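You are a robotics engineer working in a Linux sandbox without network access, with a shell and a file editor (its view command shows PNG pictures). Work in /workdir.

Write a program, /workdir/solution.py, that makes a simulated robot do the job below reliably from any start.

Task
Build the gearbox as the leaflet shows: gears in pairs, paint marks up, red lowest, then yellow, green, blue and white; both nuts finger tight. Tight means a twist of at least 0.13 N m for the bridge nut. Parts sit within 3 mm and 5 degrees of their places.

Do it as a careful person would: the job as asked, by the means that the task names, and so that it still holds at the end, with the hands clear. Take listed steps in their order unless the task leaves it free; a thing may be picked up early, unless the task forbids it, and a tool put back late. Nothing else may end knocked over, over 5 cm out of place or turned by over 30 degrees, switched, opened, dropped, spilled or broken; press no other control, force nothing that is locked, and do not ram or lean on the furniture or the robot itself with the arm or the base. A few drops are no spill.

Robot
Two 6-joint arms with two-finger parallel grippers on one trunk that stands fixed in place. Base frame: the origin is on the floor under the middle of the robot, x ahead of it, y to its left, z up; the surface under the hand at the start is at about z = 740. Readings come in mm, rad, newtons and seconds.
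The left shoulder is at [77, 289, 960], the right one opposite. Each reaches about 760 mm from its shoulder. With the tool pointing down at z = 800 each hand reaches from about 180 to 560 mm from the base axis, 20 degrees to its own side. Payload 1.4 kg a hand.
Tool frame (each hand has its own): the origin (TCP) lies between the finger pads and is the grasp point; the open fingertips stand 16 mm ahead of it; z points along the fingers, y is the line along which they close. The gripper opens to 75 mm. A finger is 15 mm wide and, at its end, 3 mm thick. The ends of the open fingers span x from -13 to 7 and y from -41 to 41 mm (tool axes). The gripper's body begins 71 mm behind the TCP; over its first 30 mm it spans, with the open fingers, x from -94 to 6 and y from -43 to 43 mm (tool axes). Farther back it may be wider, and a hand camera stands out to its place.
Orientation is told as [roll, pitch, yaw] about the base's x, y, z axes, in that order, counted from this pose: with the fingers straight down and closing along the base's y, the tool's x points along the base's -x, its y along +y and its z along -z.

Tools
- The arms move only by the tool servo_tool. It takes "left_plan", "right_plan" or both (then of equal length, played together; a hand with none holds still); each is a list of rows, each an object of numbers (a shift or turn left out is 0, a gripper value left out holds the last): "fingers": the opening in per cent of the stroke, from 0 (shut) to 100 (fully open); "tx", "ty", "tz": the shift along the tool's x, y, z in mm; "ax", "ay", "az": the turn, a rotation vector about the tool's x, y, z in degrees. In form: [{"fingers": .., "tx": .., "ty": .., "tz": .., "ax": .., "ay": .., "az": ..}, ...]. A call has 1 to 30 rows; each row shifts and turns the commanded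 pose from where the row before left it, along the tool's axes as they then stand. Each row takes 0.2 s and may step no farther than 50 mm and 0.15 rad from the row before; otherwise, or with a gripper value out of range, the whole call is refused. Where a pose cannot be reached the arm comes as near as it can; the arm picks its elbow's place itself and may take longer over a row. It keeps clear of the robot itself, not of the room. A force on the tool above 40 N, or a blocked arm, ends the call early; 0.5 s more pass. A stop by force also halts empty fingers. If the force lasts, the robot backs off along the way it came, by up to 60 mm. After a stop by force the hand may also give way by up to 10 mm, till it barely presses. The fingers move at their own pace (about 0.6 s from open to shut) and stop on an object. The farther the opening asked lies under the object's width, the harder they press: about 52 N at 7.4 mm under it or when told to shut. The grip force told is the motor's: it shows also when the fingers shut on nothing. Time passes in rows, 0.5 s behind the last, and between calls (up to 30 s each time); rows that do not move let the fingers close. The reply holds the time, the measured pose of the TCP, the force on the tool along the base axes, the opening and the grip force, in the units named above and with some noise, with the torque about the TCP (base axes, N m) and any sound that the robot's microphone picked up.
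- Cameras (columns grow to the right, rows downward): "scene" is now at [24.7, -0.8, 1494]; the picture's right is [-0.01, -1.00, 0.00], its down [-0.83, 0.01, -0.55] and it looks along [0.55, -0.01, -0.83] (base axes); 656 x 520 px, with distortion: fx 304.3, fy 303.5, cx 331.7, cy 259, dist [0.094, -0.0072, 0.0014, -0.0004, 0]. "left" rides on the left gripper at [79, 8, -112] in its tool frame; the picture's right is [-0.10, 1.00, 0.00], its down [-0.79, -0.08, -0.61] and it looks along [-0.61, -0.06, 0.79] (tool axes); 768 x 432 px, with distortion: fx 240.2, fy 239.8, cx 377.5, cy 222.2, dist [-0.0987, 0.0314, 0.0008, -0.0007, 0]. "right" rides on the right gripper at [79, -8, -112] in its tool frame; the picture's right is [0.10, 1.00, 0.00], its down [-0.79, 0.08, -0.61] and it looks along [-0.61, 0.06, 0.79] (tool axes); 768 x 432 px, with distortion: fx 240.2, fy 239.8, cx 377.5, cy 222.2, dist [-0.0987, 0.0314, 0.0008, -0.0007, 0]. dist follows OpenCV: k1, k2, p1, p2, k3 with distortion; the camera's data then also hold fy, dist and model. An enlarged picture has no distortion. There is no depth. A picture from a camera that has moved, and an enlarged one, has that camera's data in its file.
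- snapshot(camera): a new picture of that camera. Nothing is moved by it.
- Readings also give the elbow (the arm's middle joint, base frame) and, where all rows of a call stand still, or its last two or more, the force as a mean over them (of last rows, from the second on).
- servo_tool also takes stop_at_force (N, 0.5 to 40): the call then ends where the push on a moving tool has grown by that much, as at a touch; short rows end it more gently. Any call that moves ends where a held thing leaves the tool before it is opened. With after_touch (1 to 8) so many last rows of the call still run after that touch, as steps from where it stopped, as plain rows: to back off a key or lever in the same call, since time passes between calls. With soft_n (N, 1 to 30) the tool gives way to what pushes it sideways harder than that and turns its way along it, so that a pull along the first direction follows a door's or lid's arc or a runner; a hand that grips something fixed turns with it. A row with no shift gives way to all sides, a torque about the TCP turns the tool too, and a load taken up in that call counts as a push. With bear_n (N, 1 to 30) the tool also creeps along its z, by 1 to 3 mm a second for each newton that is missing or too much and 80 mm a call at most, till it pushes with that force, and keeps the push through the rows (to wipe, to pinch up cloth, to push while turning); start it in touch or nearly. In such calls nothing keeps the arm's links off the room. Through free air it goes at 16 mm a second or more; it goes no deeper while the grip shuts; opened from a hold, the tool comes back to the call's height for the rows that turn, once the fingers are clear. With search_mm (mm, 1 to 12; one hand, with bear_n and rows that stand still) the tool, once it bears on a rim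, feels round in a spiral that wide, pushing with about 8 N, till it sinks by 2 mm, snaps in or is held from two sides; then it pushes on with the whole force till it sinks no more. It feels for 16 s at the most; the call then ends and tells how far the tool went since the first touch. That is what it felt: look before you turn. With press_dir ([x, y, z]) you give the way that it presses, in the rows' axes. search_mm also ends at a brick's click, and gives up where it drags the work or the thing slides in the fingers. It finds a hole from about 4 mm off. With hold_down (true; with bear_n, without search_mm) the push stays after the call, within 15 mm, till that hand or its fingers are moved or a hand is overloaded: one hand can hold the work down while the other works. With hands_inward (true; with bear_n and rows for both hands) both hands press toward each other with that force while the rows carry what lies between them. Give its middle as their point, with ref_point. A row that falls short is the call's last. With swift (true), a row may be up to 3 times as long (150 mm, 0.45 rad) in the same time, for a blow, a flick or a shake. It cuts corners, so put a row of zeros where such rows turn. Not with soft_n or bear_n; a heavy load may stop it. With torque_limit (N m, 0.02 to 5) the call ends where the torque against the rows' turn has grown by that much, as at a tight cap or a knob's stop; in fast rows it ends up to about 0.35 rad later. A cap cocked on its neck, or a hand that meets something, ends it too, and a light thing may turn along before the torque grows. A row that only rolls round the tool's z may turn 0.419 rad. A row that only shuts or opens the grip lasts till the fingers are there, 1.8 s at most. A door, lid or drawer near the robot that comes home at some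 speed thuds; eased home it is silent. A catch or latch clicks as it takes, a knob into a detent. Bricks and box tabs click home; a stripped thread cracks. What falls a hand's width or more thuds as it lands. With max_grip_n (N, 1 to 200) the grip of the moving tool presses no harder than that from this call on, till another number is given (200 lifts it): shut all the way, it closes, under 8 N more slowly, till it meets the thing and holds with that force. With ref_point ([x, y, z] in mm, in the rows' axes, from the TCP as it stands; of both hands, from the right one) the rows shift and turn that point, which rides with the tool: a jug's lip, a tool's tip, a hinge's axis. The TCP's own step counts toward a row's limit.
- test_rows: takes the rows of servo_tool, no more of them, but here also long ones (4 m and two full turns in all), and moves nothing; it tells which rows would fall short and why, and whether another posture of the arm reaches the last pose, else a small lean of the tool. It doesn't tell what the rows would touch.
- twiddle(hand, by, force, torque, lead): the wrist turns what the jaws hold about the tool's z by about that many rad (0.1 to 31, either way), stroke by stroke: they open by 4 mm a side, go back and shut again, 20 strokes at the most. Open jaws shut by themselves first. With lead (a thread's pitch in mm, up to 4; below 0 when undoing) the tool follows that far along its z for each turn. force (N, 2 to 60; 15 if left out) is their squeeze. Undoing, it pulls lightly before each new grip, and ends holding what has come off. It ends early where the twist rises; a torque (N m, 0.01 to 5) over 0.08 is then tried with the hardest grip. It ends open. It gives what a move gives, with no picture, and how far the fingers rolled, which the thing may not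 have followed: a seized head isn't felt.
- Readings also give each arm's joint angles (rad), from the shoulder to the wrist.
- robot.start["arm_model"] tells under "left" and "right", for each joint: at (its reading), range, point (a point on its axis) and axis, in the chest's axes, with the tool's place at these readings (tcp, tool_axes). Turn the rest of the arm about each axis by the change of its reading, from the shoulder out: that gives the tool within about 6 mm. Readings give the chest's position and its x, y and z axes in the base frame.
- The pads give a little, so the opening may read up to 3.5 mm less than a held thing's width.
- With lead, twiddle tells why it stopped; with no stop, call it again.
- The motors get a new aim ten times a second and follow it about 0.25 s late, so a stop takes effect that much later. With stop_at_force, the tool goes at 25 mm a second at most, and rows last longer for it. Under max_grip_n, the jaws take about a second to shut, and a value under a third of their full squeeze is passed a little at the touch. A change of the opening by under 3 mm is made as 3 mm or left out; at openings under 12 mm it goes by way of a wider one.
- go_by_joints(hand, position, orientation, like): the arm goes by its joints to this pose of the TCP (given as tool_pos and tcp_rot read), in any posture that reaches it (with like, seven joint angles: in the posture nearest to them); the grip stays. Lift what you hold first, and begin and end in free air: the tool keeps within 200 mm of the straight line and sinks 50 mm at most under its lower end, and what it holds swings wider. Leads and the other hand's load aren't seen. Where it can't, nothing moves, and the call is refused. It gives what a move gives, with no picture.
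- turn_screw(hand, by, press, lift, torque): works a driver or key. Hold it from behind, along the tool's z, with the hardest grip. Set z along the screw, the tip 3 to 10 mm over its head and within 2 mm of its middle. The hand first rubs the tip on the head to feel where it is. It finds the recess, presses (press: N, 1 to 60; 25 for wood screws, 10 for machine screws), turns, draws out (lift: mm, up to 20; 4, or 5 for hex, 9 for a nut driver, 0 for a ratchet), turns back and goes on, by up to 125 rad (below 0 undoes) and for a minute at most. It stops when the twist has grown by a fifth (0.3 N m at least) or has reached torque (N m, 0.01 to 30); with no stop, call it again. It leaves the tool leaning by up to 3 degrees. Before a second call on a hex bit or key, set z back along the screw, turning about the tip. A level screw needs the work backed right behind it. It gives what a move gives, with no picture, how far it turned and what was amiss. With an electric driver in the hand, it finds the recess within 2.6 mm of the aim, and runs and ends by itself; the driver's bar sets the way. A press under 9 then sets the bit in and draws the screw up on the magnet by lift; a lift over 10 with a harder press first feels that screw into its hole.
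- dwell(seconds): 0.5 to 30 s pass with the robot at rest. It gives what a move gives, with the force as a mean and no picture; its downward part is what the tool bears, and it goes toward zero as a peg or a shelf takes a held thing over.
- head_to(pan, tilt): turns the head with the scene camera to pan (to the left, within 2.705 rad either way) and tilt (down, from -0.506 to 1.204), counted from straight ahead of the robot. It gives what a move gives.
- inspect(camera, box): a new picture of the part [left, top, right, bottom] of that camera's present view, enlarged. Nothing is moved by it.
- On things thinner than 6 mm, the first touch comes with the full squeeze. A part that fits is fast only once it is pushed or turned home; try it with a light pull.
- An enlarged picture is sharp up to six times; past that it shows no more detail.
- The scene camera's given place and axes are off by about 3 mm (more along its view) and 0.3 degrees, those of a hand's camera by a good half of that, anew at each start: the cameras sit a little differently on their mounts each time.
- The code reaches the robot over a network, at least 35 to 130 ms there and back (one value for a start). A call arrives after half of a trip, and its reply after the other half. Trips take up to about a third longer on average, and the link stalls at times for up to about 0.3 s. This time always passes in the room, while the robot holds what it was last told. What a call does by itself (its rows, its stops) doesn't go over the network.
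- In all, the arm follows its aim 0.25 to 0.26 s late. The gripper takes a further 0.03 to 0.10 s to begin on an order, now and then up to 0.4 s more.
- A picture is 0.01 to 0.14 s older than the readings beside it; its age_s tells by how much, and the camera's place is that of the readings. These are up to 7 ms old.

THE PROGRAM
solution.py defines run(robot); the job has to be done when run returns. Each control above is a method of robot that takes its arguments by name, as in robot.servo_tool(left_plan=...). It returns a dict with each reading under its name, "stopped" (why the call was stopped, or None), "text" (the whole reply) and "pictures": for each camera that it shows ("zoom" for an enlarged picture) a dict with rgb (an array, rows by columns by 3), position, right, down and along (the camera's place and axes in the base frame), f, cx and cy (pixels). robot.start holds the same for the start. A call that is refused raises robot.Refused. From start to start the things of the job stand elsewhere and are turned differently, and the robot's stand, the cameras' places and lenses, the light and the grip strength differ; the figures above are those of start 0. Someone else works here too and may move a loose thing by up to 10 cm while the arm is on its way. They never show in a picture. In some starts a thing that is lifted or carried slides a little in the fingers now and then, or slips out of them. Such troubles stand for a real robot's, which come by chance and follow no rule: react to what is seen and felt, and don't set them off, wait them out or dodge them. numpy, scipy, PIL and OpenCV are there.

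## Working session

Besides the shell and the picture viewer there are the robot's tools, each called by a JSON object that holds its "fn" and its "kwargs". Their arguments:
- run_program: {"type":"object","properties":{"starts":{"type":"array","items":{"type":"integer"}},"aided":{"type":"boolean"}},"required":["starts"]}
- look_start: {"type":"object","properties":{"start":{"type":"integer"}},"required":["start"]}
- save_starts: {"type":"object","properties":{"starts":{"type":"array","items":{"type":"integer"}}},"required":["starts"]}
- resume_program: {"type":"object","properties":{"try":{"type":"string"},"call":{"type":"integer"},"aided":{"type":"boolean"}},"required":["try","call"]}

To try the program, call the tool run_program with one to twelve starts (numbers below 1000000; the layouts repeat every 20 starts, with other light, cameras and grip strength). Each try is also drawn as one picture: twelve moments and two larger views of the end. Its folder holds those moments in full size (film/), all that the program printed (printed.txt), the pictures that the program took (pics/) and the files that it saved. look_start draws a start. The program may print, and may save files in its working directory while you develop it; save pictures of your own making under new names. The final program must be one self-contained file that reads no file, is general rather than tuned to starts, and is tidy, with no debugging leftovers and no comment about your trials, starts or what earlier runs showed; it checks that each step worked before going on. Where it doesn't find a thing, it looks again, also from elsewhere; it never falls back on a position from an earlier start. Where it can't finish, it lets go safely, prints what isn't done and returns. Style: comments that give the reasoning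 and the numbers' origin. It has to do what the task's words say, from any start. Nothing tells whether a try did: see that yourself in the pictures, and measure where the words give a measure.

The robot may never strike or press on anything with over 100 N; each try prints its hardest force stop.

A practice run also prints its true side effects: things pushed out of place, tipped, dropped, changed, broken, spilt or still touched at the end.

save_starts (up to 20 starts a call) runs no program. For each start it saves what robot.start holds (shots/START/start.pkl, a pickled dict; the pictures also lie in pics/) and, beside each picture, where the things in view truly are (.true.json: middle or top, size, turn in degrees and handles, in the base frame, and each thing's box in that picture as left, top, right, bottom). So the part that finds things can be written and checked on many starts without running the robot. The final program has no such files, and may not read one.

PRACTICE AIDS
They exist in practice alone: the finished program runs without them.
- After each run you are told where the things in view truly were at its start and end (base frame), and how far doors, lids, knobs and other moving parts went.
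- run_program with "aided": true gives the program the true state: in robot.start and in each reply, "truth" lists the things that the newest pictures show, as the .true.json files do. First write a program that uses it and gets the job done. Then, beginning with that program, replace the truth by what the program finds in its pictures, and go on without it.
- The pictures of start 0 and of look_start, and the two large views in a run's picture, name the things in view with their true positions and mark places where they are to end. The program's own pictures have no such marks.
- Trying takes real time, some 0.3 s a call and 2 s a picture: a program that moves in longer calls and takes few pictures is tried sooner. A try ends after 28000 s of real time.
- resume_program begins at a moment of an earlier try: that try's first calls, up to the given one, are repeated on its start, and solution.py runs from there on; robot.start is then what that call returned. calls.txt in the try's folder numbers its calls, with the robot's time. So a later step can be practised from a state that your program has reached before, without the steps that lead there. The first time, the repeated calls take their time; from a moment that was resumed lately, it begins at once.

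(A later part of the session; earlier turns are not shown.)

View /workdir/m2.png

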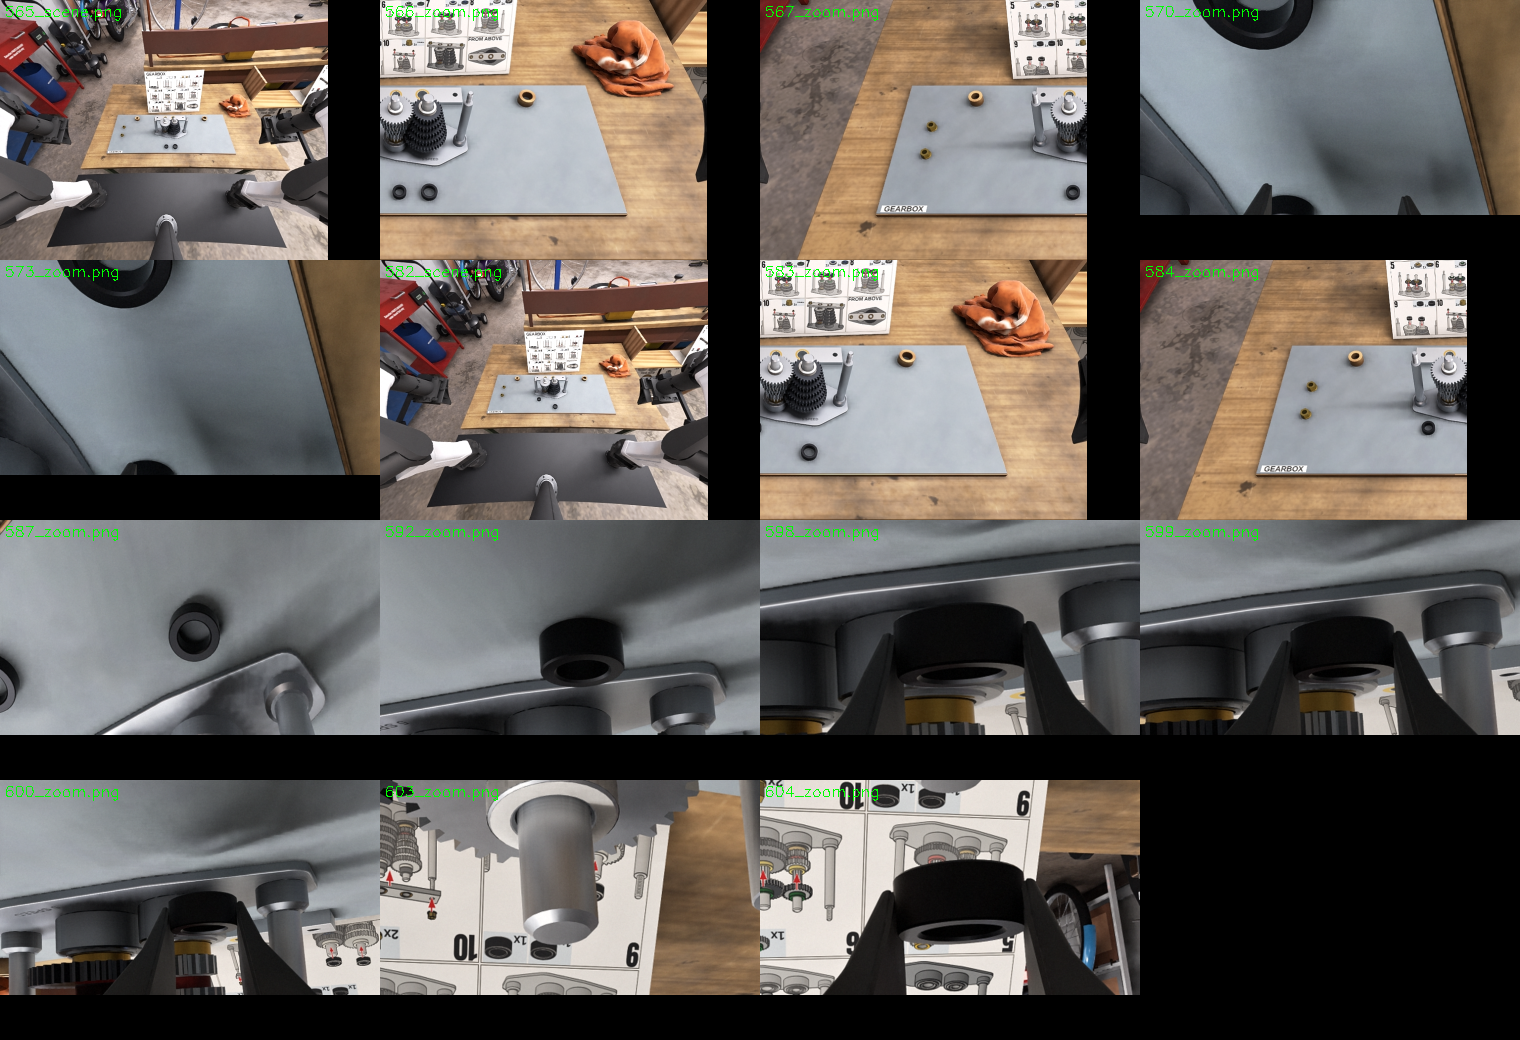

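```bash
cd /workdir && sed -n 420,860p solution.py
```

```text
            why = str(refusal)
        if why:
            self.command, self.goal = self.chain.pose(self.posture.q), (self.p, self.R)
            raise Trouble(f"the {self.name} arm was stopped: {why}")

    def play(self, rows, **options):
        for first in range(0, len(rows), 30):
            self.call(self.robot.servo_tool, **{self.name + "_plan": rows[first:first + 30]}, **options)

    def follow(self, poses, opening=None, learn=0.0, **options):
        """Goes through the poses, and stands for two rows, so that the reading is of an arm at rest.
        In free air, `learn` feeds what it fell short into the bias."""
        self.play(self.rows_for(self.aims_for(poses), opening) + [{"tz": 0.0}] * 2, **options)
        self.bias = np.clip(self.bias + learn * (self.expected - self.posture.q), -0.04, 0.04)

    def go(self, p, R=None, step=25.0, opening=None, learn=0.0):
        self.follow(self.poses_to(p, self.goal[1] if R is None else R, step), opening, learn)

    def settle(self, tolerance):
        """Goes at the last goal again, a few times at most, till the TCP is that near to it."""
        for _ in range(4):
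            if norm(self.p - self.goal[0]) < tolerance:
                break
            self.go(*self.goal, learn=0.6)

    def set_fingers(self, opening):
        self.play([{"fingers": 100 * min(opening / STROKE, 1.0)}])

    def bearing_of(self, point):
        """The yaw at which the tool faces away from the shoulder at this point."""
        x, y, _ = point - self.links.points[0]
        return np.arctan2(y, x)

    def anchor(self):
        """Goes to the parking pose by the joints, which puts the motors' command at a known place."""
        (p, R), angles = self.parking, self.reply[f"{self.name}_joint angles"]
        orientation = Rotation.from_matrix(R @ TOOL_DOWN).as_euler("xyz")
        self.call(self.robot.go_by_joints, hand=self.name, position=p.tolist(), orientation=orientation.tolist(),
                  like=list(angles))
        self.command, self.goal, self.bias = (p, R), (self.p, self.R), np.zeros(6)


def box_round(view, points):
    """The box for an enlarged picture that holds these points: sharp up to six times."""
    if points is None:
        return [0, 0, *map(int, view.size)]
    pixels = np.clip(view.project(points).reshape(-1, 2), 0, view.size)
    low, high = pixels.min(0), pixels.max(0)
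    half = np.minimum(np.maximum((high - low) / 2, view.size / 12), view.size / 2)
    middle = np.clip((low + high) / 2, half, view.size - half)
    return [int(x) for x in np.r_[middle - half, middle + half]]


# ------------------------------------------------------------------------------------------------
# Self-calibration: the hand cameras see the same corners of the room from many postures, and a
# bundle adjustment finds the joint offsets and camera mounts that make all pictures agree.
# ------------------------------------------------------------------------------------------------
def hand_mask(view):
    """White where a hand camera's whole picture is free of the hand itself."""
    mask = np.full(view.rgb.shape[:2], 255, np.uint8)
    # The fingertips lie just above the picture's middle; the open hand widens below them.
    outline = [(0.37, 0.38), (0.63, 0.38), (0.77, 0.68), (0.72, 1), (0.28, 1), (0.23, 0.68)]
    return cv2.fillPoly(mask, [np.int32(outline * view.size)], 0)


def match_corners(views):
    """SIFT corners followed over the pictures: picture index, track index and bearing of each."""
    sift = cv2.SIFT_create(contrastThreshold=0.015)
    bearings, looks = [], []
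    for view in views:
        keys, look = sift.detectAndCompute(cv2.cvtColor(view.rgb, cv2.COLOR_RGB2GRAY), hand_mask(view))
        # SIFT doubles the picture first, which shifts its corners by a quarter pixel.
        bearings.append(view.bearings(np.array([key.pt for key in keys]) - 0.25))
        looks.append(np.sqrt(look / look.sum(1, keepdims=True)))
    first = np.cumsum([0] + [len(b) for b in bearings])
    links = []
    for i in range(len(views)):
        for j in range(i):
            alike = looks[i] @ looks[j].T
            a, b = np.arange(len(alike)), alike.argmax(1)
            mutual, best = alike.argmax(0)[b] == a, alike[a, b]
            alike[a, b] = -1
            clear = mutual & (1 - best < 0.75 ** 2 * (1 - alike.max(1)))     # Lowe's ratio test
            a, b = a[clear], b[clear]
            if len(a) < 20:
                continue
            x, y = bearings[i][a], bearings[j][b]
            _, fits = cv2.findEssentialMat(x[:, :2] / x[:, 2:], y[:, :2] / y[:, 2:], np.eye(3),
                                           cv2.USAC_MAGSAC, 0.999, 1 / views[i].f[0])
            if fits is not None and fits.sum() >= 20:
                links.append(np.c_[first[i] + a, first[j] + b][fits[:, 0] > 0])
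    if not links:
        raise Trouble("the hand cameras show nothing to calibrate on")
    links = np.vstack(links)
    graph = sparse.coo_matrix((np.ones(len(links)), links.T), shape=(first[-1],) * 2)
    track = connected_components(graph, directed=False)[1]
    picture = np.repeat(np.arange(len(views)), np.diff(first))
    length = np.bincount(track)
    pictures_in = np.bincount(np.unique(np.c_[track, picture], axis=0)[:, 0])
    keep = ((length >= 3) & (length == pictures_in))[track]
    return picture[keep], np.unique(track[keep], return_inverse=True)[1], np.vstack(bearings)[keep]


def summed(index, values, count):
    total = np.zeros((count,) + values.shape[1:])
    np.add.at(total, index, values)
    return total


def triangulate(positions, rays, track, pull=3e-4):
    """The point nearest to each track's rays; rays that hardly cross give one 0.6 m away."""
    count = track.max() + 1
    across = np.eye(3) - rays[:, :, None] * rays[:, None, :]
    A = summed(track, across + pull * np.eye(3), count)
    b = summed(track, np.einsum("nij,nj->ni", across, positions) + pull * (positions + 600 * rays),
               count)
    return np.linalg.solve(A, b[..., None])[..., 0]


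def adjust_bundle(shots, picture, track, bearing):
    """Fits each arm's `errors` to its shots, a list of (arm, posture, view).

    The unknowns are the corners, each picture's own pose, and the arms' errors; each pose is tied
    to what its arm's model gives.  Returns the median miss of a corner in pixels.
    """
    arms = list(dict.fromkeys(arm for arm, _, _ in shots))
    n, m, count, size = len(shots), len(arms), track.max() + 1, len(ERROR_SPREAD)
    focal = shots[0][2].f[0]
    pos, R = map(np.array, zip(*[arm.camera_pose(posture) for arm, posture, _ in shots]))
    corners = None
    for scale in [20] * 5 + [5] * 5 + [2] * 3 + [0] + [2] * 4 + [0.5] * 12:    # px; 0: start anew
        rays = np.einsum("nij,nj->ni", R[picture], bearing)
        if corners is None or not scale:
            corners = triangulate(pos[picture], rays, track)
        if not scale:
            continue
        reach = corners[track] - pos[picture]
        length = np.linalg.norm(reach, axis=1)
        way = reach / length[:, None]
        miss = focal * (way - rays)
        weight = 1 / (scale ** 2 + np.sum(miss ** 2, 1))        # Cauchy: outliers count little
        Jx = focal * (np.eye(3) - way[:, :, None] * way[:, None, :]) / length[:, None, None]
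        Jc = np.concatenate([-Jx, focal * cross_matrix(rays)], 2)
        JxT, JcT = (weight[:, None, None] * J.transpose(0, 2, 1) for J in (Jx, Jc))
        depth = np.bincount(track, length) / np.bincount(track)
        Hx = summed(track, JxT @ Jx, count) + np.eye(3) * (4 / (scale * depth) ** 2)[:, None, None]
        gx = summed(track, np.einsum("nij,nj->ni", JxT, miss), count).ravel()
        rows, cols = np.broadcast_arrays(6 * picture[:, None, None] + np.arange(6)[:, None],
                                         3 * track[:, None, None] + np.arange(3))
        W = sparse.csr_matrix(((JcT @ Jx).ravel(), (rows.ravel(), cols.ravel())),
                              shape=(6 * n, 3 * count))
        Hx_inv = sparse.bsr_matrix((np.linalg.inv(Hx), np.arange(count), np.arange(count + 1)))

        # Normal equations with the corners eliminated, then the ties and the priors on top.
        H, g = np.zeros((6 * n + size * m,) * 2), np.zeros(6 * n + size * m)
        H[:6 * n, :6 * n] = (sparse.block_diag(list(summed(picture, JcT @ Jc, n)))
                             - W @ Hx_inv @ W.T).toarray()
        g[:6 * n] = (summed(picture, np.einsum("nij,nj->ni", JcT, miss), n).ravel()
                     - W @ (Hx_inv @ gx))
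        for i, (arm, posture, _) in enumerate(shots):
            model_pos, model_R = arm.camera_pose(posture)
            by_joint = arm.chain.jacobian(posture.q, model_pos)
            spread = by_joint * JOINT_SCATTER @ (by_joint * JOINT_SCATTER).T
            tie = np.linalg.inv(spread + np.diag(np.repeat([0.2, 3e-4], 3) ** 2))
            J = np.hstack([np.eye(6), -arm.error_effects(posture)])
            index = np.r_[6 * i + np.arange(6), 6 * n + size * arms.index(arm) + np.arange(size)]
            H[np.ix_(index, index)] += J.T @ tie @ J
            g[index] += J.T @ tie @ np.r_[pos[i] - model_pos, turn_of(R[i] @ model_R.T)]
        prior = np.tile(ERROR_SPREAD, m) ** -2.0
        H[6 * n:, 6 * n:] += np.diag(prior)
        g[6 * n:] += prior * np.concatenate([arm.errors - ERROR_GUESS for arm in arms])

        step = -np.linalg.solve(H, g)
        moves = step[:6 * n].reshape(n, 6)
        shift = -(Hx_inv @ (gx + W.T @ step[:6 * n])).reshape(-1, 3)
        corners += shift * np.minimum(1, 0.3 * depth / (np.linalg.norm(shift, axis=1) + 1e-9))[:, None]
        pos, R = pos + moves[:, :3], Rotation.from_rotvec(moves[:, 3:]).as_matrix() @ R
        for arm, change in zip(arms, step[6 * n:].reshape(m, size)):
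            arm.correct(change)
    return float(np.median(np.linalg.norm(miss, axis=1)))


# ------------------------------------------------------------------------------------------------
# Finding a thing of known shape in a picture, by laying its edges on the picture's edges.
# ------------------------------------------------------------------------------------------------
def line_rows(a, b, m, n):
    count = int(2.5 * np.sqrt(norm(b - a)))
    rows = np.tile([a, unit(b - a), 0 * a, m, n], (count, 1, 1))
    rows[:, 0] += (np.arange(count)[:, None] + 0.5) / count * (b - a)
    return rows


class Shape:
    """The edges of a thing in its own frame: z up its axis, from the middle of its top face.

    rims:   (radius, z, face, y): circles; face is +1 or -1 where the plain top face lies outside
            or inside the circle, else 0.
    tubes:  (inner radius, outer radius, low z, high z): they give silhouettes and hide edges.
    lines:  (start, end, normal of one face, normal of the other): straight edges.
    period: the turn about z after which it looks the same; 0 for a round thing.
    """

    def __init__(self, rims=(), tubes=(), lines=(), silhouettes=True, period=0.0):
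        self.rims, self.tubes, self.silhouettes, self.period = rims, tubes, silhouettes, period
        # A row for each point: its place, tangent, way into the top face, and its faces' normals.
        rows = [np.zeros((0, 5, 3)), *(line_rows(*line) for line in lines)]
        for radius, z, face, *y in rims:
            out = heading(np.linspace(0, 2 * np.pi, int(30 + 2 * radius), endpoint=False))
            circle = vec(0, sum(y), z) + radius * out
            rows.append(np.stack([circle, np.cross(UP, out), face * out, 0 * out, 0 * out], 1))
        self.rows = np.vstack(rows)

    def round_part(self):
        """The edges that stay where they are as the thing turns about its z."""
        return Shape([rim for rim in self.rims if not any(rim[3:])], self.tubes, (), self.silhouettes)

    def edges(self, eye):
        """Points on the edges seen from `eye`, their tangents, and the way into the top face."""
        rows = [self.rows[np.einsum("nij,nj->ni", self.rows[:, 3:], eye - self.rows[:, 0]).max(1) >= 0]]
        for _, radius, low, high in self.tubes if self.silhouettes else ():
            graze = np.arccos(min(radius / norm(eye[:2]), 1))
            for out in heading(np.arctan2(eye[1], eye[0]) + vec(-graze, graze)):
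                rows.append(line_rows(radius * out + low * UP, radius * out + high * UP, out, out))
        rows = np.vstack(rows)
        return rows[~self.hides(rows[:, 0], eye), :3].transpose(1, 0, 2)

    def hides(self, points, eye, margin=-0.35):
        """Whether the ray from each point to the eye passes through one of the tubes."""
        ray, hidden = eye - points, np.zeros(len(points), bool)
        nearest = -np.sum(points[:, :2] * ray[:, :2], 1) / np.sum(ray[:, :2] ** 2, 1)
        for inner, outer, low, high in self.tubes:
            t = (vec(low - margin, high + margin)[:, None] - points[:, 2]) / ray[:, 2]
            t = np.clip(np.sort(t, 0), 0, 1)
            t = np.vstack([t, np.clip(nearest, *t)])
            radii = np.linalg.norm(points[:, :2] + t[..., None] * ray[:, :2], axis=2)
            hidden |= (t[1] > t[0]) & (radii.min(0) < outer + margin) & (radii.max(0) > inner - margin)
        return hidden

    def corners(self, margin):
        """The corners of a box round the edges."""
        points = np.vstack([self.edges(vec(1e-3, 0, 1e3))[0], self.edges(vec(1e3, 0, 1e2))[0]])
        return np.array(list(product(*zip(points.min(0) - margin, points.max(0) + margin))))


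def in_fingers(local, gap, margin):
    """Whether points (tool axes) lie in a finger: 3 mm thick and 12 mm wide at its end, from where
    it thickens by a third of its length and widens at 45 degrees on the side away from the camera."""
    x, y, back = local[..., 0], np.abs(local[..., 1]) - gap / 2, 16 - local[..., 2]
    return ((back > -margin) & (x < 7 + margin) & (x > -5 - back - margin)
            & (y > -margin) & (y < 4 + back / 3 + margin))


def behind_hand(view, points):
    """Which points are hidden in a hand camera's picture by the fingers or by what they hold."""
    if view.hand is None:
        return np.zeros(len(points), bool)
    p, R, gap, held = view.hand
    rays = points[:, None] + np.linspace(0.01, 0.9, 60)[:, None] * (view.pos - points)[:, None]
    hidden = in_fingers((rays - p) @ R, gap, 0.5).any(1)
    if held is not None:
        pose = held.pose.moved(p, R)
        for y, radius, low, high in held.part.blocks:
            block, middle = Shape(tubes=[(-1, radius, low, high)]), pose.point((0, y, 0))
            hidden |= block.hides((points - middle) @ pose.R, (view.pos - middle) @ pose.R, margin=1.0)
    return hidden


class Pose:
    """Where a thing is: position and axes, with the covariance of their shift and turn."""

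    def __init__(self, p, R=np.eye(3), shift=0.0, tilt=0.0, spin=0.0):
        self.p, self.R, self.cov, self.support = np.array(p, float), R, np.zeros((6, 6)), 0.0
        self.cov = self.loosened(shift, tilt, spin).cov

    def loosened(self, shift, tilt=0.0, spin=0.0):
        """The same pose, less sure by so much; `shift` is one number or one for each axis."""
        pose, along = copy(self), np.outer(self.R[:, 2], self.R[:, 2])
        pose.cov = self.cov + 1e-9 * np.eye(6)
        pose.cov[:3, :3] += np.diag(np.broadcast_to(shift, 3) ** 2.0)
        pose.cov[3:, 3:] += tilt ** 2 * (np.eye(3) - along) + spin ** 2 * along
        return pose

    def moved(self, p, R):
        """This pose, told in a frame that lies at p with the axes R, in the outer frame."""
        pose, both = copy(self), np.kron(np.eye(2), R)
        pose.p, pose.R, pose.cov = p + R @ self.p, R @ self.R, both @ self.cov @ both.T
        return pose

    def at(self, local, R=np.eye(3)):
        """The pose of another frame on the same thing."""
        pose, lever = copy(self), np.eye(6)
        pose.p, pose.R = self.point(local), self.R @ R
        lever[:3, 3:] = -cross_matrix(pose.p - self.p)
        pose.cov = lever @ self.cov @ lever.T
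        return pose

    def seen_from(self, p, R):
        return self.moved(-R.T @ p, R.T)

    def point(self, local):
        return self.p + np.asarray(local, float) @ self.R.T

    @property
    def axis(self):
        return self.R[:, 2]


def visible_edges(shape, view, p, R):
    """A shape's edges in a picture: the points, their pixels, the edges' normals in the picture,
    and which of them bound the top face (their normals point away from it)."""
    points, tangents, inward = (x @ R.T for x in shape.edges((view.pos - p) @ R))
    points = points + p
    pixels = view.project(points)
    normals = unit((view.project(points + 0.01 * tangents) - pixels)[:, ::-1] * [1, -1])
    facing = np.sum((view.project(points + 0.01 * inward) - pixels) * normals, 1)
    normals[facing > 0] *= -1
    seen = view.inside(pixels, 4) & ~behind_hand(view, points)
    return points[seen], pixels[seen], normals[seen], inward.any(1)[seen]


@lru_cache(maxsize=4)
def gradients(view, blur):
    image = cv2.GaussianBlur(view.image, (0, 0), blur)
    return [cv2.Sobel(image, cv2.CV_32F, *order, scale=0.125) for order in ((1, 0), (0, 1))]


@lru_cache(maxsize=8)
def edge_field(view, blur):
    """The direction of the edge at each pixel as a doubled angle, of length 1 where it is clear."""
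    gx, gy = gradients(view, max(0.6 * blur, 0.8))
    xx, yy, xy = (np.sum(a * b, 2) for a, b in ((gx, gx), (gy, gy), (gx, gy)))
    field = np.dstack([xx - yy, 2 * xy]) / (xx + yy + (8 / (blur + 1.5)) ** 2)[..., None]
    return cv2.GaussianBlur(field, (0, 0), 0.5 * blur)


def edge_scores(shape, view, p, R, shifts, blur, spins=None):
    """How well a shape's edges run along the picture's when it is shifted so from p, and turned by
    these small rotation vectors."""
    points, _, normals, _ = visible_edges(shape, view, p, R)
    if len(points) < 12:
        return np.full(shifts.shape[:-1], -1.0)
    some = np.linspace(0, len(points) - 1, min(len(points), 100)).astype(int)
    doubled = np.c_[normals[:, 0] ** 2 - normals[:, 1] ** 2, 2 * normals.prod(1)][some]
    moved = points[some] + shifts[..., None, :]
    if spins is not None:
        moved += (points[some] - points.mean(0)) @ cross_matrix(-spins)
    return np.sum(sample(edge_field(view, round(blur, 1)), view.project(moved)) * doubled, -1).mean(-1)


def peaks(score, count):
    """The flat indices of the highest local maxima of a map."""
    index = np.flatnonzero((score == cv2.dilate(score, np.ones((3, 3)))) & (score > -0.5))
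    return index[np.argsort(-score.flat[index])][:count]


def rough_places(shape, view, prior, R, count):
    """The best few positions on a grid over all that the prior allows (three deviations): across
    the picture, and in as many layers of depth as make a difference to the thing's size in it."""
    cov, ray = prior.cov[:3, :3], prior.p - view.pos
    J = (view.project(prior.p + 0.01 * np.eye(3)) - view.project(prior.p)).T / 0.01
    spread = J @ cov @ J.T + 1e-3 * np.eye(2)
    step = max(0.6 * view.scale(prior.p), 1.0, np.linalg.det(spread) ** 0.25 / 12)
    reach = np.ceil(np.minimum(3 * np.sqrt(np.diag(spread)) / step, 60)).astype(int)
    grid = step * np.stack(np.mgrid[-reach[0]:reach[0] + 1, -reach[1]:reach[1] + 1], -1)
    pull = grid @ np.linalg.inv(spread)
    deep = (ray @ np.linalg.solve(cov, ray)) ** -0.5         # as a share of the distance
    pixels = visible_edges(shape, view, prior.p, R)[1]
    layers = min(int(2 * deep * np.abs(pixels - view.project(prior.p)).max(initial=0) / step), 6)
    depths = np.arange(-layers, layers + 1)[:, None, None] * 3 / (layers + 0.5)
    shifts = (pull @ J @ cov + ray) * (1 + deep * depths[..., None]) - ray
    score = (np.array([edge_scores(shape, view, prior.p, R, layer, step) for layer in shifts])
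             - 0.004 * (np.sum(pull * grid, -1) + depths ** 2))
    shifts = np.take_along_axis(shifts, score.argmax(0)[None, :, :, None], 0)
    return prior.p + shifts.reshape(-1, 3)[peaks(score.max(0), count)]


def nearest_edges(view, pixels, normals, on_face, reach):
    """How far along its normal each point finds an edge, and how clear that edge is (0 to 1)."""
    steps = np.linspace(-2, 2, 25) * reach
    where = pixels[:, None] + steps[:, None] * normals[:, None]
    gx, gy = (sample(slope, where) for slope in gradients(view, 1.0))
    nx, ny = normals.T[:, :, None, None]
    across, along = (np.sum(g ** 2, 2) for g in (gx * nx + gy * ny, gx * ny - gy * nx))
    strength = np.sqrt(np.maximum(across - 3 * along, 0))
    before, here, after = strength[:, :-2], strength[:, 1:-1], strength[:, 2:]
    clear = (here >= before) * (here > after) * here ** 2 / (here ** 2 + 1.5 ** 2)
    if on_face.any():
        # Of the two edges of a chamfer, the one counts that has the top face's colour behind it.
        behind = view.sample(where[on_face, 1:-1] - 2.2 * normals[on_face, None])
        face = np.median(behind[:, 5:10].reshape(-1, 3), 0)
        unlike = np.linalg.norm(behind - face, axis=2) / (12 + 0.12 * norm(face))
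        clear[on_face] *= 0.25 + 0.75 / (1 + unlike ** 2)
    best = np.argmax(clear * here ** 0.3 * np.exp(-0.5 * (steps[1:-1] / reach) ** 2), 1)
    before, here, after, clear = (x[np.arange(len(best)), best] for x in (before, here, after, clear))
    between = 0.5 * (after - before) / np.maximum(2 * here - before - after, 1e-6)
    return steps[1:-1][best] + np.clip(between, -1, 1) * (steps[1] - steps[0]), clear


def refined(shape, view, prior, p, R):
    """Gauss-Newton steps that lay the edges on ever nearer edges of the picture."""
    pose, sureness = copy(prior), np.linalg.inv(prior.cov)
    for reach in (1.0, 0.8, 0.6, 0.5, 0.4, 0.3, 0.3, 0.3):       # mm
        points, pixels, normals, on_face = visible_edges(shape, view, p, R)
        if len(points) < 12:
            return prior
        reach = max(reach * view.scale(p), 0.9 + reach)
        miss, clear = nearest_edges(view, pixels, normals, on_face, reach)
        weight = clear / (1 + (2 * miss / reach) ** 2) ** 2
        by_shift = np.einsum("nkj,nj->nk", view.project(points[:, None] + 0.01 * np.eye(3))
                             - pixels[:, None], normals) / 0.01
        J = np.hstack([by_shift, np.cross(points - p, by_shift)])
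        # Neighbouring points err alike, so they are counted as ten, each good to 0.6 px.
        JT = J.T * weight * 10 / len(points) / 0.6 ** 2
        pose.cov = np.linalg.inv(JT @ J + sureness)
        step = pose.cov @ (JT @ miss - sureness @ np.r_[p - prior.p, turn_of(R @ prior.R.T)])
        p, R = p + step[:3], turn(step[3:]) @ R
    pose.p, pose.R = p, R
    pose.support = np.sum(clear * (np.abs(miss) < 0.6 * reach)) / (len(points) + 10)
    return pose


def fit(shape, view, prior, turns=((0, 0, 0),)):
    """The pose at which a shape fits a picture best, starting from these turns of the prior.
    Its `support` is the share of its edges that the picture shows."""
    # Distance is told by apparent size, which blur and chamfers falsify by some tenths of a per
    # cent; the fit takes that as extra freedom, and what it used of it is taken out afterwards.
    ray, loose = np.r_[prior.p - view.pos, 0, 0, 0], copy(prior)
    loose.cov, loose.support = prior.cov + np.outer(ray, ray) * 0.004 ** 2, 0.0
    starts = [(p, R) for R in (turn(rotvec) @ prior.R for rotvec in turns)
              for p in rough_places(shape, view, loose, R, 3 if len(turns) < 3 else 1)]
    pose = max([loose] + [refined(shape, view, loose, p, R) for p, R in starts],
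               key=lambda pose: pose.support)
    gain = prior.cov @ np.linalg.inv(loose.cov)
    step = gain @ np.r_[pose.p - prior.p, turn_of(pose.R @ prior.R.T)]
    pose.p, pose.R = prior.p + step[:3], turn(step[3:]) @ prior.R
    pose.cov = prior.cov - gain @ prior.cov + gain @ pose.cov @ gain.T
    return pose


# ------------------------------------------------------------------------------------------------
# The kit's parts.  Their sizes were measured in the hand cameras' pictures.
```

```bash
cd /workdir && sed -n 860,1085p solution.py; echo ......; sed -n 1260,1480p solution.py
```

```text
# The kit's parts.  Their sizes were measured in the hand cameras' pictures.
# ------------------------------------------------------------------------------------------------
MAT = 752.0                  # the mat's top; the frame is levelled so that it lies there
THIN, THICK = 8.5, 11.0      # the shafts' radii
SHAFT_LENGTH = 155.0
BEARING_TOP, SHAFT_TOP, STUD_TOP = MAT + 30, MAT + 160, MAT + 174
SHOULDER, BRIDGE_TOP = MAT + 146.5, MAT + 158.5      # the bridge lies on the posts' shoulders
# The base and the bridge have their origin on the thick shaft's axis and y toward the thin one's.
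SHAFT_AT, STUD_AT = {THIN: 62.0, THICK: 0.0}, {THIN: 124.0, THICK: -76.0}
BRIDGE_MIDDLE, BRIDGE_SIZE = vec(0, 24, 0), vec(44, 232, 12)
NUT_FLATS, NUT_HEIGHT, PITCH = 17.0, 13.0, 1.5


def prism(corners, height):
    """The top and upright edges of a prism over these corners, given counter-clockwise."""
    corners = np.array(corners, float)
    following = np.roll(corners, -1, 0)
    sides = unit(np.cross(following - corners, UP))
    return ([(a, b, UP, side) for a, b, side in zip(corners, following, sides)]
            + [(a, a - height * UP, m, n) for a, m, n in zip(corners, sides, np.roll(sides, 1, 0))])


def gear_shape(bore, pitch_radius):
    return Shape([(bore + 1.5, 0, 1), (bore + 6.0, 0, -1)],
                 [(bore + 0.5, bore + 6.5, -7, 0), (bore + 0.5, pitch_radius + 2, -19, -7)], silhouettes=False)


def toothed_shape(bore, teeth):
    """A gear as seen from any side.  The teeth are trapezoids, 2 pi mm apart on the pitch circle."""
    corners = np.array([(teeth + out) * heading((2 * np.pi * k + along) / teeth) for k in range(teeth)
                        for out, along in ((-2.45, -1.9), (1.55, -0.85), (1.55, 0.85), (-2.45, 1.9))])
    lines = [(a + z * UP, b + z * UP, way * UP, way * UP)
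             for a, b in zip(corners, np.roll(corners, -1, 0)) for z, way in ((-7.5, 1), (-19, -1))]
    lines += [(tip - 7.5 * UP, tip - 19 * UP, unit(tip), unit(tip)) for tip in corners[1::4]]
    return Shape([*gear_shape(bore, teeth).rims, (bore + 1.0, -19, 0)],
                 [(bore + 0.5, bore + 6.5, -7, 0), (bore + 0.5, teeth - 2.5, -19, -7.5)], lines,
                 silhouettes=False, period=2 * np.pi / teeth)


def ring_shape(bore, radius, height):
    return Shape([(bore + 1.0, 0, 1), (radius - 0.4, 0, -1), (radius, 0.4 - height, 0)],
                 [(bore + 0.6, radius, -height, 0)])


def shaft_top_shape(radius, length):
    return Shape([(radius - 2, 0, -1), (radius, -2, 0)], [(-1, radius, -length, -2)])


def shaft_foot_shape(radius):
    """The plain end alone, for the splines stand a little proud of it."""
    return Shape([(radius, 2, 0)], [(-1, radius, 2, 20)])


def shaft_shape(radius):
    """A shaft as seen from any side; it is told in pieces so that its flanks count the most."""
    cuts = np.linspace(2 - SHAFT_LENGTH, -2, 6)
    return Shape([(radius - 2, 0, 0), (radius, -2, 0), (radius, cuts[0], 0), (radius - 2, -SHAFT_LENGTH, 0)],
                 [(-1, radius, low, high) for low, high in zip(cuts, cuts[1:])])


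def bearing_shape(bore):
    return Shape([(bore + 4.05, 0, 1), (bore + 8.95, 0, -1)])


STUD_SHAPE = Shape([(4, 0, -1), (5, -1.8, 0), (8.7, -27, 0)], [(-1, 5, -27, -1.5), (-1, 9, -50, -27.5)])
STUD_TIP = Shape(STUD_SHAPE.rims[:2], [(-1, 5, -15, -1.5)])      # what stands out of the bridge
NUT_SHAPE = Shape([(5.25, 0, 1), (11, -12.7, 0), (5.25, -13, 0)], [(5, 8.4, -11, 0), (5, 11, -13, -11)],
                  prism(NUT_FLATS / np.sqrt(3) * heading(np.arange(6) * np.pi / 3), 10.5),
                  silhouettes=False, period=np.pi / 3)
BRIDGE_CORNERS = BRIDGE_MIDDLE + BRIDGE_SIZE / 2 * [[1, 1, 0], [-1, 1, 0], [-1, -1, 0], [1, -1, 0]]
BRIDGE_SHAPE = Shape([(radius, 0.5, 0, y) for bore, y in SHAFT_AT.items() for radius in (bore + 0.7, bore + 5.6)]
                     + [(6.3, 0, 0, y) for y in STUD_AT.values()], lines=prism(BRIDGE_CORNERS, 12), period=2 * np.pi)
# Either end of the bridge, from the middle of its stud hole, with y toward the other end.
BRIDGE_END = Shape([(6.3, 0, 0)], lines=prism([(-22, 60, 0), (-22, -16, 0), (22, -16, 0), (22, 60, 0)], 12)[:3])

# Top faces as the cameras show them: a colour, and the range of its brightest channel.
TINTS = {"red": ((200, 70, 68), 60, 255), "yellow": ((205, 180, 55), 70, 255),
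         "green": ((55, 150, 85), 50, 255), "blue": ((65, 108, 200), 60, 255),
         "white": ((210, 210, 210), 125, 255), "black": ((40, 40, 44), 0, 95),
         "brass": ((170, 135, 55), 40, 255), "steel": ((150, 150, 155), 40, 255)}


class Part:
    """A part of the kit.  `height` is that of its top face when it stands on the mat; the fingers
    take it by `width`, down to `depth` under that face; its tint shows on a circle of radius
    `mark`; `blocks` are cylinders (y, radius, low z, high z) that hold it; `leads` are the points
    of its underside that have to find their way when it is put in place.  `shape` has the edges
    that show from above, `whole` those that show from any side."""

    def __init__(self, kind, name, shape, height, width, depth, tint, mark, blocks,
                 bore=0.0, mass=0.0, teeth=0, whole=None):
        self.kind, self.name, self.shape, self.whole = kind, name, shape, whole or shape
        self.height, self.width, self.depth = height, width, depth
        self.tint, self.mark = tint, mark * heading(np.arange(12) * np.pi / 6)
        self.blocks, self.bore, self.mass, self.teeth = np.array(blocks, float), bore, mass, teeth
        self.leads, self.middle = -height * UP[None], vec(0, self.blocks[:, 0].mean(), 0)
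        self.centre = self.middle - height / 2 * UP
        self.span = max(height / 2, np.ptp(self.blocks[:, 0]) / 2 + self.blocks[0, 1])     # from that centre
        self.pose, self.placed = None, False
        self.first_seen = self.last_seen = None

    def belongs(self, onto, station, level, seated=None):
        """Tells its place in the gearbox: on which other part, at which y of the base, with its top
        at which height, and the edges that it shows there."""
        self.onto, self.station, self.level, self.seated = onto, station, level, seated or self.shape
        return self

    def stands(self):
        """Whether it stands upright on the mat, as far as a picture can tell."""
        return self.pose.axis[2] > np.cos(0.09) and abs(self.pose.p[2] - MAT - self.height) < 4

    def overturned(self):
        return self.pose is not None and self.pose.axis[2] < np.cos(1.0)

    def outline(self):
        return self.seated if self.placed else self.whole if self.overturned() else self.shape

    def forget(self):
        """Has it looked for anew."""
        if self.pose:
            self.last_seen, self.pose, self.placed = self.pose.point(self.centre), None, False


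def steel(radius, bore, height):
    """The mass (kg) of a steel ring."""
    return 7.85e-6 * np.pi * (radius ** 2 - bore ** 2) * height


def ring(name, bore, radius, height, tint):
    return Part("ring", name, ring_shape(bore, radius, height), height, 2 * radius, height - 1, tint, bore + 3,
                [(0, radius, -height, 0)], bore, steel(radius, bore, height))


def gear(name, bore, teeth, tint):
    """The gears are of module 2, so the number of teeth is also the pitch radius.  They are taken
    by the hub, which stands 7 mm high."""
    return Part("gear", name, gear_shape(bore, teeth), 19, 2 * bore + 13, 7, tint, bore + 3.7,
                [(0, teeth + 2, -19, -7), (0, bore + 6.5, -7, 0)], bore, steel(teeth - 1, bore, 12), teeth,
                toothed_shape(bore, teeth))


def side_of_kit(bore, size, finish):
    """The bearing, shaft, rings, stud and nut of one side of the gearbox, from the bottom up."""
    bearing = Part("bearing", f"{size} bearing", bearing_shape(bore), BEARING_TOP - MAT, 0, 0, "black", bore + 6.5,
                   [(0, bore + 18.5, -30, 0)], bore).belongs(None, SHAFT_AT[bore], BEARING_TOP)
    shaft = Part("shaft", f"{size} shaft", shaft_top_shape(bore, 120), SHAFT_LENGTH, 2 * bore, 30, "steel", 3,
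                 [(0, bore, -SHAFT_LENGTH, 0)], bore, steel(bore, 0, SHAFT_LENGTH), whole=shaft_shape(bore))
    shaft.belongs(bearing, SHAFT_AT[bore], SHAFT_TOP, shaft_top_shape(bore, 12))
    rings = [ring(f"{size} collar", bore, bore + 8, 8, "brass"),
             *(gear(f"{tint} {finish} gear", bore, teeth if bore == THIN else 62 - teeth, tint)
               for tint, teeth in (("red", 18), ("yellow", 22), ("green", 26), ("blue", 30), ("white", 34))),
             ring(f"{size} sleeve", bore, bore + 5.5, 12, "black")]
    for part, level in zip(rings, BEARING_TOP + np.cumsum([part.height for part in rings])):
        hiding = [*part.shape.tubes, (-1, bore + 1, 0, SHAFT_TOP - level)]
        part.belongs(shaft, SHAFT_AT[bore], level, Shape(part.shape.rims, hiding, silhouettes=False))
    stud = Part("stud", f"stud by the {size} shaft", STUD_SHAPE, STUD_TOP - MAT, 0, 0, "steel", 2,
                [(0, 5, -50, 0), (0, 9, -STUD_TOP + MAT, SHOULDER - STUD_TOP)]).belongs(None, STUD_AT[bore], STUD_TOP)
    nut = Part("nut", f"nut by the {size} shaft", NUT_SHAPE, NUT_HEIGHT, NUT_FLATS, 9, "brass", 7, [(0, 11, -13, 0)],
               mass=0.02).belongs(stud, STUD_AT[bore], BRIDGE_TOP + NUT_HEIGHT)
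    bearing.placed = stud.placed = True      # they are of a piece with the base
    return bearing, shaft, rings, stud, nut


class Kit:
    """All the parts; `order` is that in which the leaflet has them put in place."""

    def __init__(self):
        self.bearings, self.shafts, rings, self.studs, self.nuts = zip(side_of_kit(THIN, "thin", "bright"),
                                                                       side_of_kit(THICK, "thick", "dark"))
        self.rings = [part for pair in zip(*rings) for part in pair]
        self.gears = [part for part in self.rings if part.kind == "gear"]
        self.bridge = Part("bridge", "bridge", BRIDGE_SHAPE, 12, 44, 11, "brass", THICK + 3.2,
                           [(y, 24, -12, 0) for y in np.linspace(-73, 121, 11)], mass=0.27).belongs(None, 0, BRIDGE_TOP)
        self.bridge.leads = np.array([(0, y, -12) for y in STUD_AT.values()])
        self.order = [*self.shafts, *self.rings, self.bridge, *self.nuts]
        self.parts = [*self.bearings, *self.studs, *self.order]


# ------------------------------------------------------------------------------------------------
# Finding the parts.  A tile is a picture and the area (x0, x1, y0, y1) of the table that it shows.
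# ------------------------------------------------------------------------------------------------
TABLE = (280, 660, -450, 450)        # all of the table that the hands reach


def table_grid(area, step, z):
    x, y = np.mgrid[area[0]:area[1]:step, area[2]:area[3]:step]
    return np.dstack([x, y, np.full_like(x, z)])


def tint_likeness(colours, tint):
    """0 to 1: by hue and saturation, which the light changes little, and a wide range of shade."""
    colour, darkest, brightest = TINTS[tint]
    chroma = lambda c: (c + 10) / np.sum(c + 10, -1, keepdims=True)
    shade = colours.max(-1)
    astray = np.maximum(darkest - shade, 0) + np.maximum(shade - brightest, 0)
    unlike = np.sum((chroma(colours) - chroma(vec(*colour))) ** 2, -1)
    return np.exp(-0.5 * (unlike / 0.11 ** 2 + (astray / 20) ** 2))


def toothed(view, pose, teeth):
    """0 to 1: how much of the flicker along a gear's pitch circle has the rhythm of its teeth."""
    angles = np.arange(360) * np.pi / 180
    grey = view.colours(pose.point(teeth * heading(angles) - 7 * UP)).mean(1)
    power = np.abs(np.fft.rfft(grey)) ** 2
    return power[teeth - 1:teeth + 2].sum() / (power[12:60].sum() + 1e4)


def likeness(part, view, pose, by_teeth=False):
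    """0 to 1: how surely the thing that was fitted at this pose is that part."""
    # The bridge's outline is its own, and its bushes turn pale in glare.
    if part.kind == "bridge" or pose.axis @ unit(view.pos - pose.p) < 0.2:
        return pose.support
    # A shaft that passes through the part may hide half of its marks.
    value = pose.support * np.percentile(tint_likeness(view.colours(pose.point(part.mark)), part.tint), 67)
    return value * min(1, 0.1 + 2 * toothed(view, pose, part.teeth)) if by_teeth and part.teeth else value


def search(part, tiles):
    """Where pictures show a part standing upright, as (pose, picture), the likeliest first.  The tint
    picks the places at which the edges are tried."""
    step, shape, rough, found = 1.5, part.outline(), [], []
    for view, area in tiles:
        places = table_grid(area, step, part.level if part.placed else MAT + part.height)
        middle, pixels = places.mean((0, 1)), view.project(places[:, :, None] + part.mark[::3])
        likely = (tint_likeness(view.sample(pixels), part.tint).mean(-1) > 0.4) & view.inside(pixels).all(-1)
        score = np.full(likely.shape, -1.0)
......
        pose = prior = prior.at(-part.centre)
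        for _ in range(2):
            pose = refined(shape, view, prior, pose.p, pose.R)
        # Teeth fit many things by chance, so the circles count by themselves; and a part rather lies
        # low than stands on end.
        rounds = fit(shape.round_part(), view, Pose(pose.p, pose.R, 0.3)).support
        low = np.exp(-max(pose.point(part.centre)[2] - MAT - 15, 0) / 150)
        value = np.sqrt(pose.support * rounds * tinted(part, view, pose.p, pose.R))
        found.append((value * low * telling(part, view, pose.p, pose.R), pose))
    return found


# ------------------------------------------------------------------------------------------------
# Keeping clear.  What stands on the mat is a list of upright cylinders (x, y, radius, top), and
# what moves is a cloud of spheres (x, y, z, radius).
# ------------------------------------------------------------------------------------------------
EMPTY = np.zeros((0, 4))


def spheres_along(a, b, radius, pitch=7.0):
    a, b = np.asarray(a, float), np.asarray(b, float)
    return np.linspace(np.r_[a, radius], np.r_[b, radius], int(norm(b - a) / pitch) + 2)


@lru_cache(maxsize=64)
def hand_spheres(gap, side):
    """The hand in the tool's axes, measured in the other hand's pictures: the fingers, which widen
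    and thicken toward the body, the body's face, its motor, and the camera on its bar."""
    cloud = []
    for back, sign in product(np.linspace(0, 78, 13), (-1, 1)):
        far, thick = np.interp(back, (0, 42, 58, 66), (-5, -43, -70, -100)), 3 + back / 3
        for y in (gap / 2, gap / 2 + thick):
            cloud.append(spheres_along((7, sign * y, 16 - back), (far, sign * y, 16 - back), 0))
    cloud += [spheres_along((5, y, -67), (-92, y, -67), 5) for y in np.linspace(-38, 38, 11)]
    cloud += [spheres_along((-44, 0, -95), (-44, 0, -190), 32, 15),
              spheres_along((0, 8 * side, -123), (88, 8 * side, -123), 8),
              spheres_along((86, 8 * side, -120), (90, 8 * side, -124), 19)]
    return np.vstack(cloud)


def placed(spheres, p, R):
    return np.c_[p + spheres[:, :3] @ R.T, spheres[:, 3]]


def points_of(blocks):
    """Points on the sides and faces of these blocks, as spheres of no size."""
    cloud = []
    for y, radius, low, high in blocks:
        sides = product([radius], np.linspace(low, high, int((high - low) / 15) + 2))
        for r, z in (*sides, *product(np.arange(0.1, radius - 4, 9), (low, high))):
            cloud.append(vec(0, y, z) + r * heading(np.arange(0, 2 * np.pi, 8 / r)))
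    return np.pad(np.vstack(cloud), ((0, 0), (0, 1)))


def cylinders_of(blocks, pose):
    """Cylinders that hold these blocks; blocks that lie or lean are covered by many thin ones."""
    if abs(pose.axis[2]) > 0.99:
        return [(*pose.point((0, y, high))[:2], radius, max(pose.point([(0, y, low), (0, y, high)])[:, 2]))
                for y, radius, low, high in blocks]
    return [(x, y, 2, z + 1) for x, y, z in pose.point(points_of(blocks)[:, :3])]


def distance(spheres, cylinders):
    """The least distance between a cloud and the cylinders; below 0 where they overlap."""
    aside = np.linalg.norm(spheres[:, None, :2] - cylinders[:, :2], axis=2) - cylinders[:, 2]
    above = spheres[:, 2:3] - cylinders[:, 3]
    apart = np.hypot(np.maximum(aside, 0), np.maximum(above, 0)) + np.minimum(np.maximum(aside, above), 0)
    return float(np.min(apart - spheres[:, 3:]))


def clearance(arm, poses, gap, cylinders, cargo=EMPTY, bend=0.7, floor=-np.inf):
    """How near hand, forearm and cargo come to the cylinders in these poses; -inf out of reach.
    It looks no further once the room is under `floor`."""
    least, links, hand = np.inf, None, np.vstack([hand_spheres(round(gap), arm.side), cargo])
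    for p, R in poses:
        links = arm.links_for(p, R, links, bend)
        if links is None:
            return -np.inf
        elbow, wrist = arm.links.frames(links)[2][2:4]
        motors = spheres_along(p + R @ vec(-44, 0, -166), wrist, 50, 25)
        cloud = np.vstack([placed(hand, p, R), motors, spheres_along(elbow, wrist, 45, 30)])
        least = min(least, distance(cloud, cylinders))
        if least < floor:
            break
    return least


def detours(p0, R0, p, R):
    """Ways between two poses as lists of legs, the shortest first: straight, over what is between
    them, or round it on the near or the far side, turning the hand evenly, early or late."""
    ways, rises, asides = [], (0, 15, 30, 50, 80, 120, 170, 230), (0, -60, -130, 60, 120)
    for option in product(rises, asides, (0, 1), (0, -0.35, 0.35), (0, -0.5, 0.5)):
        rise, aside, arch, along, early = option
        a, b = (at_height(end, max(end[2], min(p0[2], p[2]) + rise)) for end in (p0, p))
        via = a + (0.5 + along) * (b - a) + vec(aside, 0, 0)
        via = at_height(via, max(a[2], b[2]) if arch else via[2]), turn((0.5 + early) * turn_of(R @ R0.T)) @ R0
        corners = [(p0, R0), (a, R0), via, (b, R), (p, R)] if any(option) else [(p0, R0), (p, R)]
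        legs = [(a, b) for a, b in zip(corners, corners[1:]) if norm(a[0] - b[0]) + norm(a[1] - b[1]) > 1e-3]
        ways.append((sum(norm(a[0] - b[0]) for a, b in legs) + 20 * abs(early) + 60 * abs(along), legs))
    return [legs for _, legs in sorted(ways, key=lambda way: way[0])]


def route(arm, p, R, gap, cylinders, cargo):
    """Poses that lead to p, R by the shortest way that has room to spare, else by the roomiest."""
    bend = min(0.55, (arm.posture.q + arm.deviation(arm.posture))[2] - 0.15)     # it may begin stretched
    room_at = lambda poses, floor: clearance(arm, poses, gap, cylinders, cargo, bend, floor)
    ends = min(room_at([end], -np.inf) for end in (arm.goal, (p, R)))    # no way has more room
    most, best = min(0, ends - 3), None
    for legs in detours(*arm.goal, p, R):
        room = room_at([pose for a, b in legs for pose in arm.poses_to(*b, 12, a)], most + 0.5)
        if room > most + 0.5:
            most, best = room, [pose for a, b in legs for pose in arm.poses_to(*b, 30, a)] or [(p, R)]
        if most > min(18, ends - 2):
            break
    if best is None:
        raise Trouble(f"the {arm.name} hand finds no free way")
    return best


# ------------------------------------------------------------------------------------------------
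# The bench: the robot with what it knows of the things before it.


# ------------------------------------------------------------------------------------------------
# The base's plate and the feet of its posts, as blocks.
BASE_BLOCKS = ([(y, radius, 0, 6) for y, radius in ((0, 58), (62, 45), (-40, 42), (95, 35))]
               + [(y, radius, 0, top) for y in STUD_AT.values() for radius, top in ((27, 6), (16, 22))])
# Poses of the left hand (the right one's are mirrored): x, y, z, yaw, lean, roll.  The tour covers the
# reach in which the work is done and turns every joint widely, while neighbouring pictures still
# share most of their view.  The lookouts show the mat, also behind the gearbox.
TOUR = [(330, 250, 1000, -0.3, 0.0, 0.0), (400, 300, 995, -0.7, 0.2, 0.15),
        (480, 250, 995, -0.9, 0.45, 0.0), (510, 200, 995, -0.3, 0.5, -0.15),
        (460, 60, 1000, -0.55, 0.5, 0.0), (400, 20, 1000, 0.0, 0.35, 0.15),
        (350, 0, 995, 0.4, 0.15, 0.0), (330, 100, 1060, -0.2, 0.3, -0.2),
        (260, 150, 1000, -0.6, -0.1, 0.0), (270, 40, 900, 0.0, 0.1, 0.1),
        (290, 120, 860, -0.4, 0.4, 0.0), (280, 280, 860, -0.2, 0.1, -0.2),
        (300, 380, 900, -0.8, 0.3, 0.2), (300, 350, 1000, 0.2, 0.0, 0.0)]
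LOOKOUTS = [(490, 230, 975, -0.9, 0.3, 0.0), (440, 150, 975, 0.5, 0.2, 0.0)]
VIEWPOINTS = [(0.0, 0.0), (0.45, 0.8), (0.45, -0.8)]     # lean and yaw: from above, and from each side


def mirrored(arm, x, y, z, yaw, lean, roll):
    return vec(x, arm.side * y, z), tool_axes(arm.side * yaw, lean) @ turn(vec(arm.side * roll, 0, 0))


def line_through(small, large):
    """The base's axes, from a point on its thin side and one on its thick side."""
    return turn(np.arctan2(large[0] - small[0], small[1] - large[1]) * UP)


class Bench:
    def __init__(self, robot):
        self.robot, self.kit = robot, Kit()
        self.arms, self.calibrated = [], False
        self.reference = None        # the last tiles in which every part was accounted for

    # -- where things are
    def base(self):
        """The base's pose by its studs: its place by the better seen, its line by both."""
        R = line_through(*(stud.pose.p for stud in self.kit.studs))
        stud = min(self.kit.studs, key=lambda stud: np.trace(stud.pose.cov[:3, :3]))
        return Pose(stud.pose.p - R @ vec(0, stud.station, stud.height), R)

    def seat(self, part):
        """The pose that a part is to have in the gearbox."""
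        base = self.base()
        below, level = (part.onto.pose.p, part.onto.level) if part.onto else (base.p, MAT)
        return Pose(below + (part.level - level) * UP, base.R)

    def cylinders(self, *without):
        found = [(0, 0, 1000, MAT - 15)]         # the table, told low: the fingers may come near it
        found += [(*shaft.first_seen[:2], 17, MAT + 21)      # the cups that the shafts stand in
                  for shaft in self.kit.shafts if shaft.first_seen is not None]
        if self.kit.studs[0].pose:
            found += cylinders_of(BASE_BLOCKS, self.base())
        for part in self.kit.parts:
            if part.pose and part not in without:
                found += cylinders_of(part.blocks, part.pose)
        return np.array(found)

    # -- moving about
    def around(self, arm):
        """What an arm has to keep clear of, and the cargo that it has to keep clear."""
        if not arm.held:
            return self.cylinders(), EMPTY
        return self.cylinders(arm.held.part), placed(points_of(arm.held.part.blocks), arm.held.pose.p, arm.held.pose.R)

    def travel(self, arm, p, R, opening=None, learn=0.6):
        """Takes the hand, and what it holds, to a pose by a free way."""
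        arm.follow(route(arm, p, R, max(arm.gap, opening or 0), *self.around(arm)), opening, learn)

    def park(self, arm):
        self.travel(arm, *arm.parking, learn=0.0)
        arm.anchor()

    # -- looking round
    def in_sight(self, view, point, *without):
        """Whether no other known thing stands at a point, or between it and a camera."""
        return distance(spheres_along(point - 4 * UP, view.pos, 2, 4), self.cylinders(*without)) > 0

    def still_there(self, part, tiles):
        """False unless a part shows where it was, or is hidden there."""
        if part.pose is None:
            return False
        view = min(tiles, key=lambda tile: abs(np.mean(tile[1][2:]) - part.pose.p[1]))[0]
        if not part.placed and not self.in_sight(view, part.pose.p, part):
            return True
        pose = fit(part.outline(), view, Pose(part.pose.p, part.pose.R, (2.5, 2.5, 0.3), 0.005, 0.03))
        return likeness(part, view, pose) > 0.25

    def looks(self):
        """Tiles of the whole table, from one place after another."""
        yield scene_tiles(self.robot, 2, 3)
        yield scene_tiles(self.robot, 2, 3, 0.35, 0.85)
        for arm in self.arms if self.calibrated else ():
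            tiles = []
            for lookout in LOOKOUTS:
                self.travel(arm, *mirrored(arm, *lookout), opening=STROKE)
                tiles += hand_tiles(arm)
            self.park(arm)
            yield tiles
```

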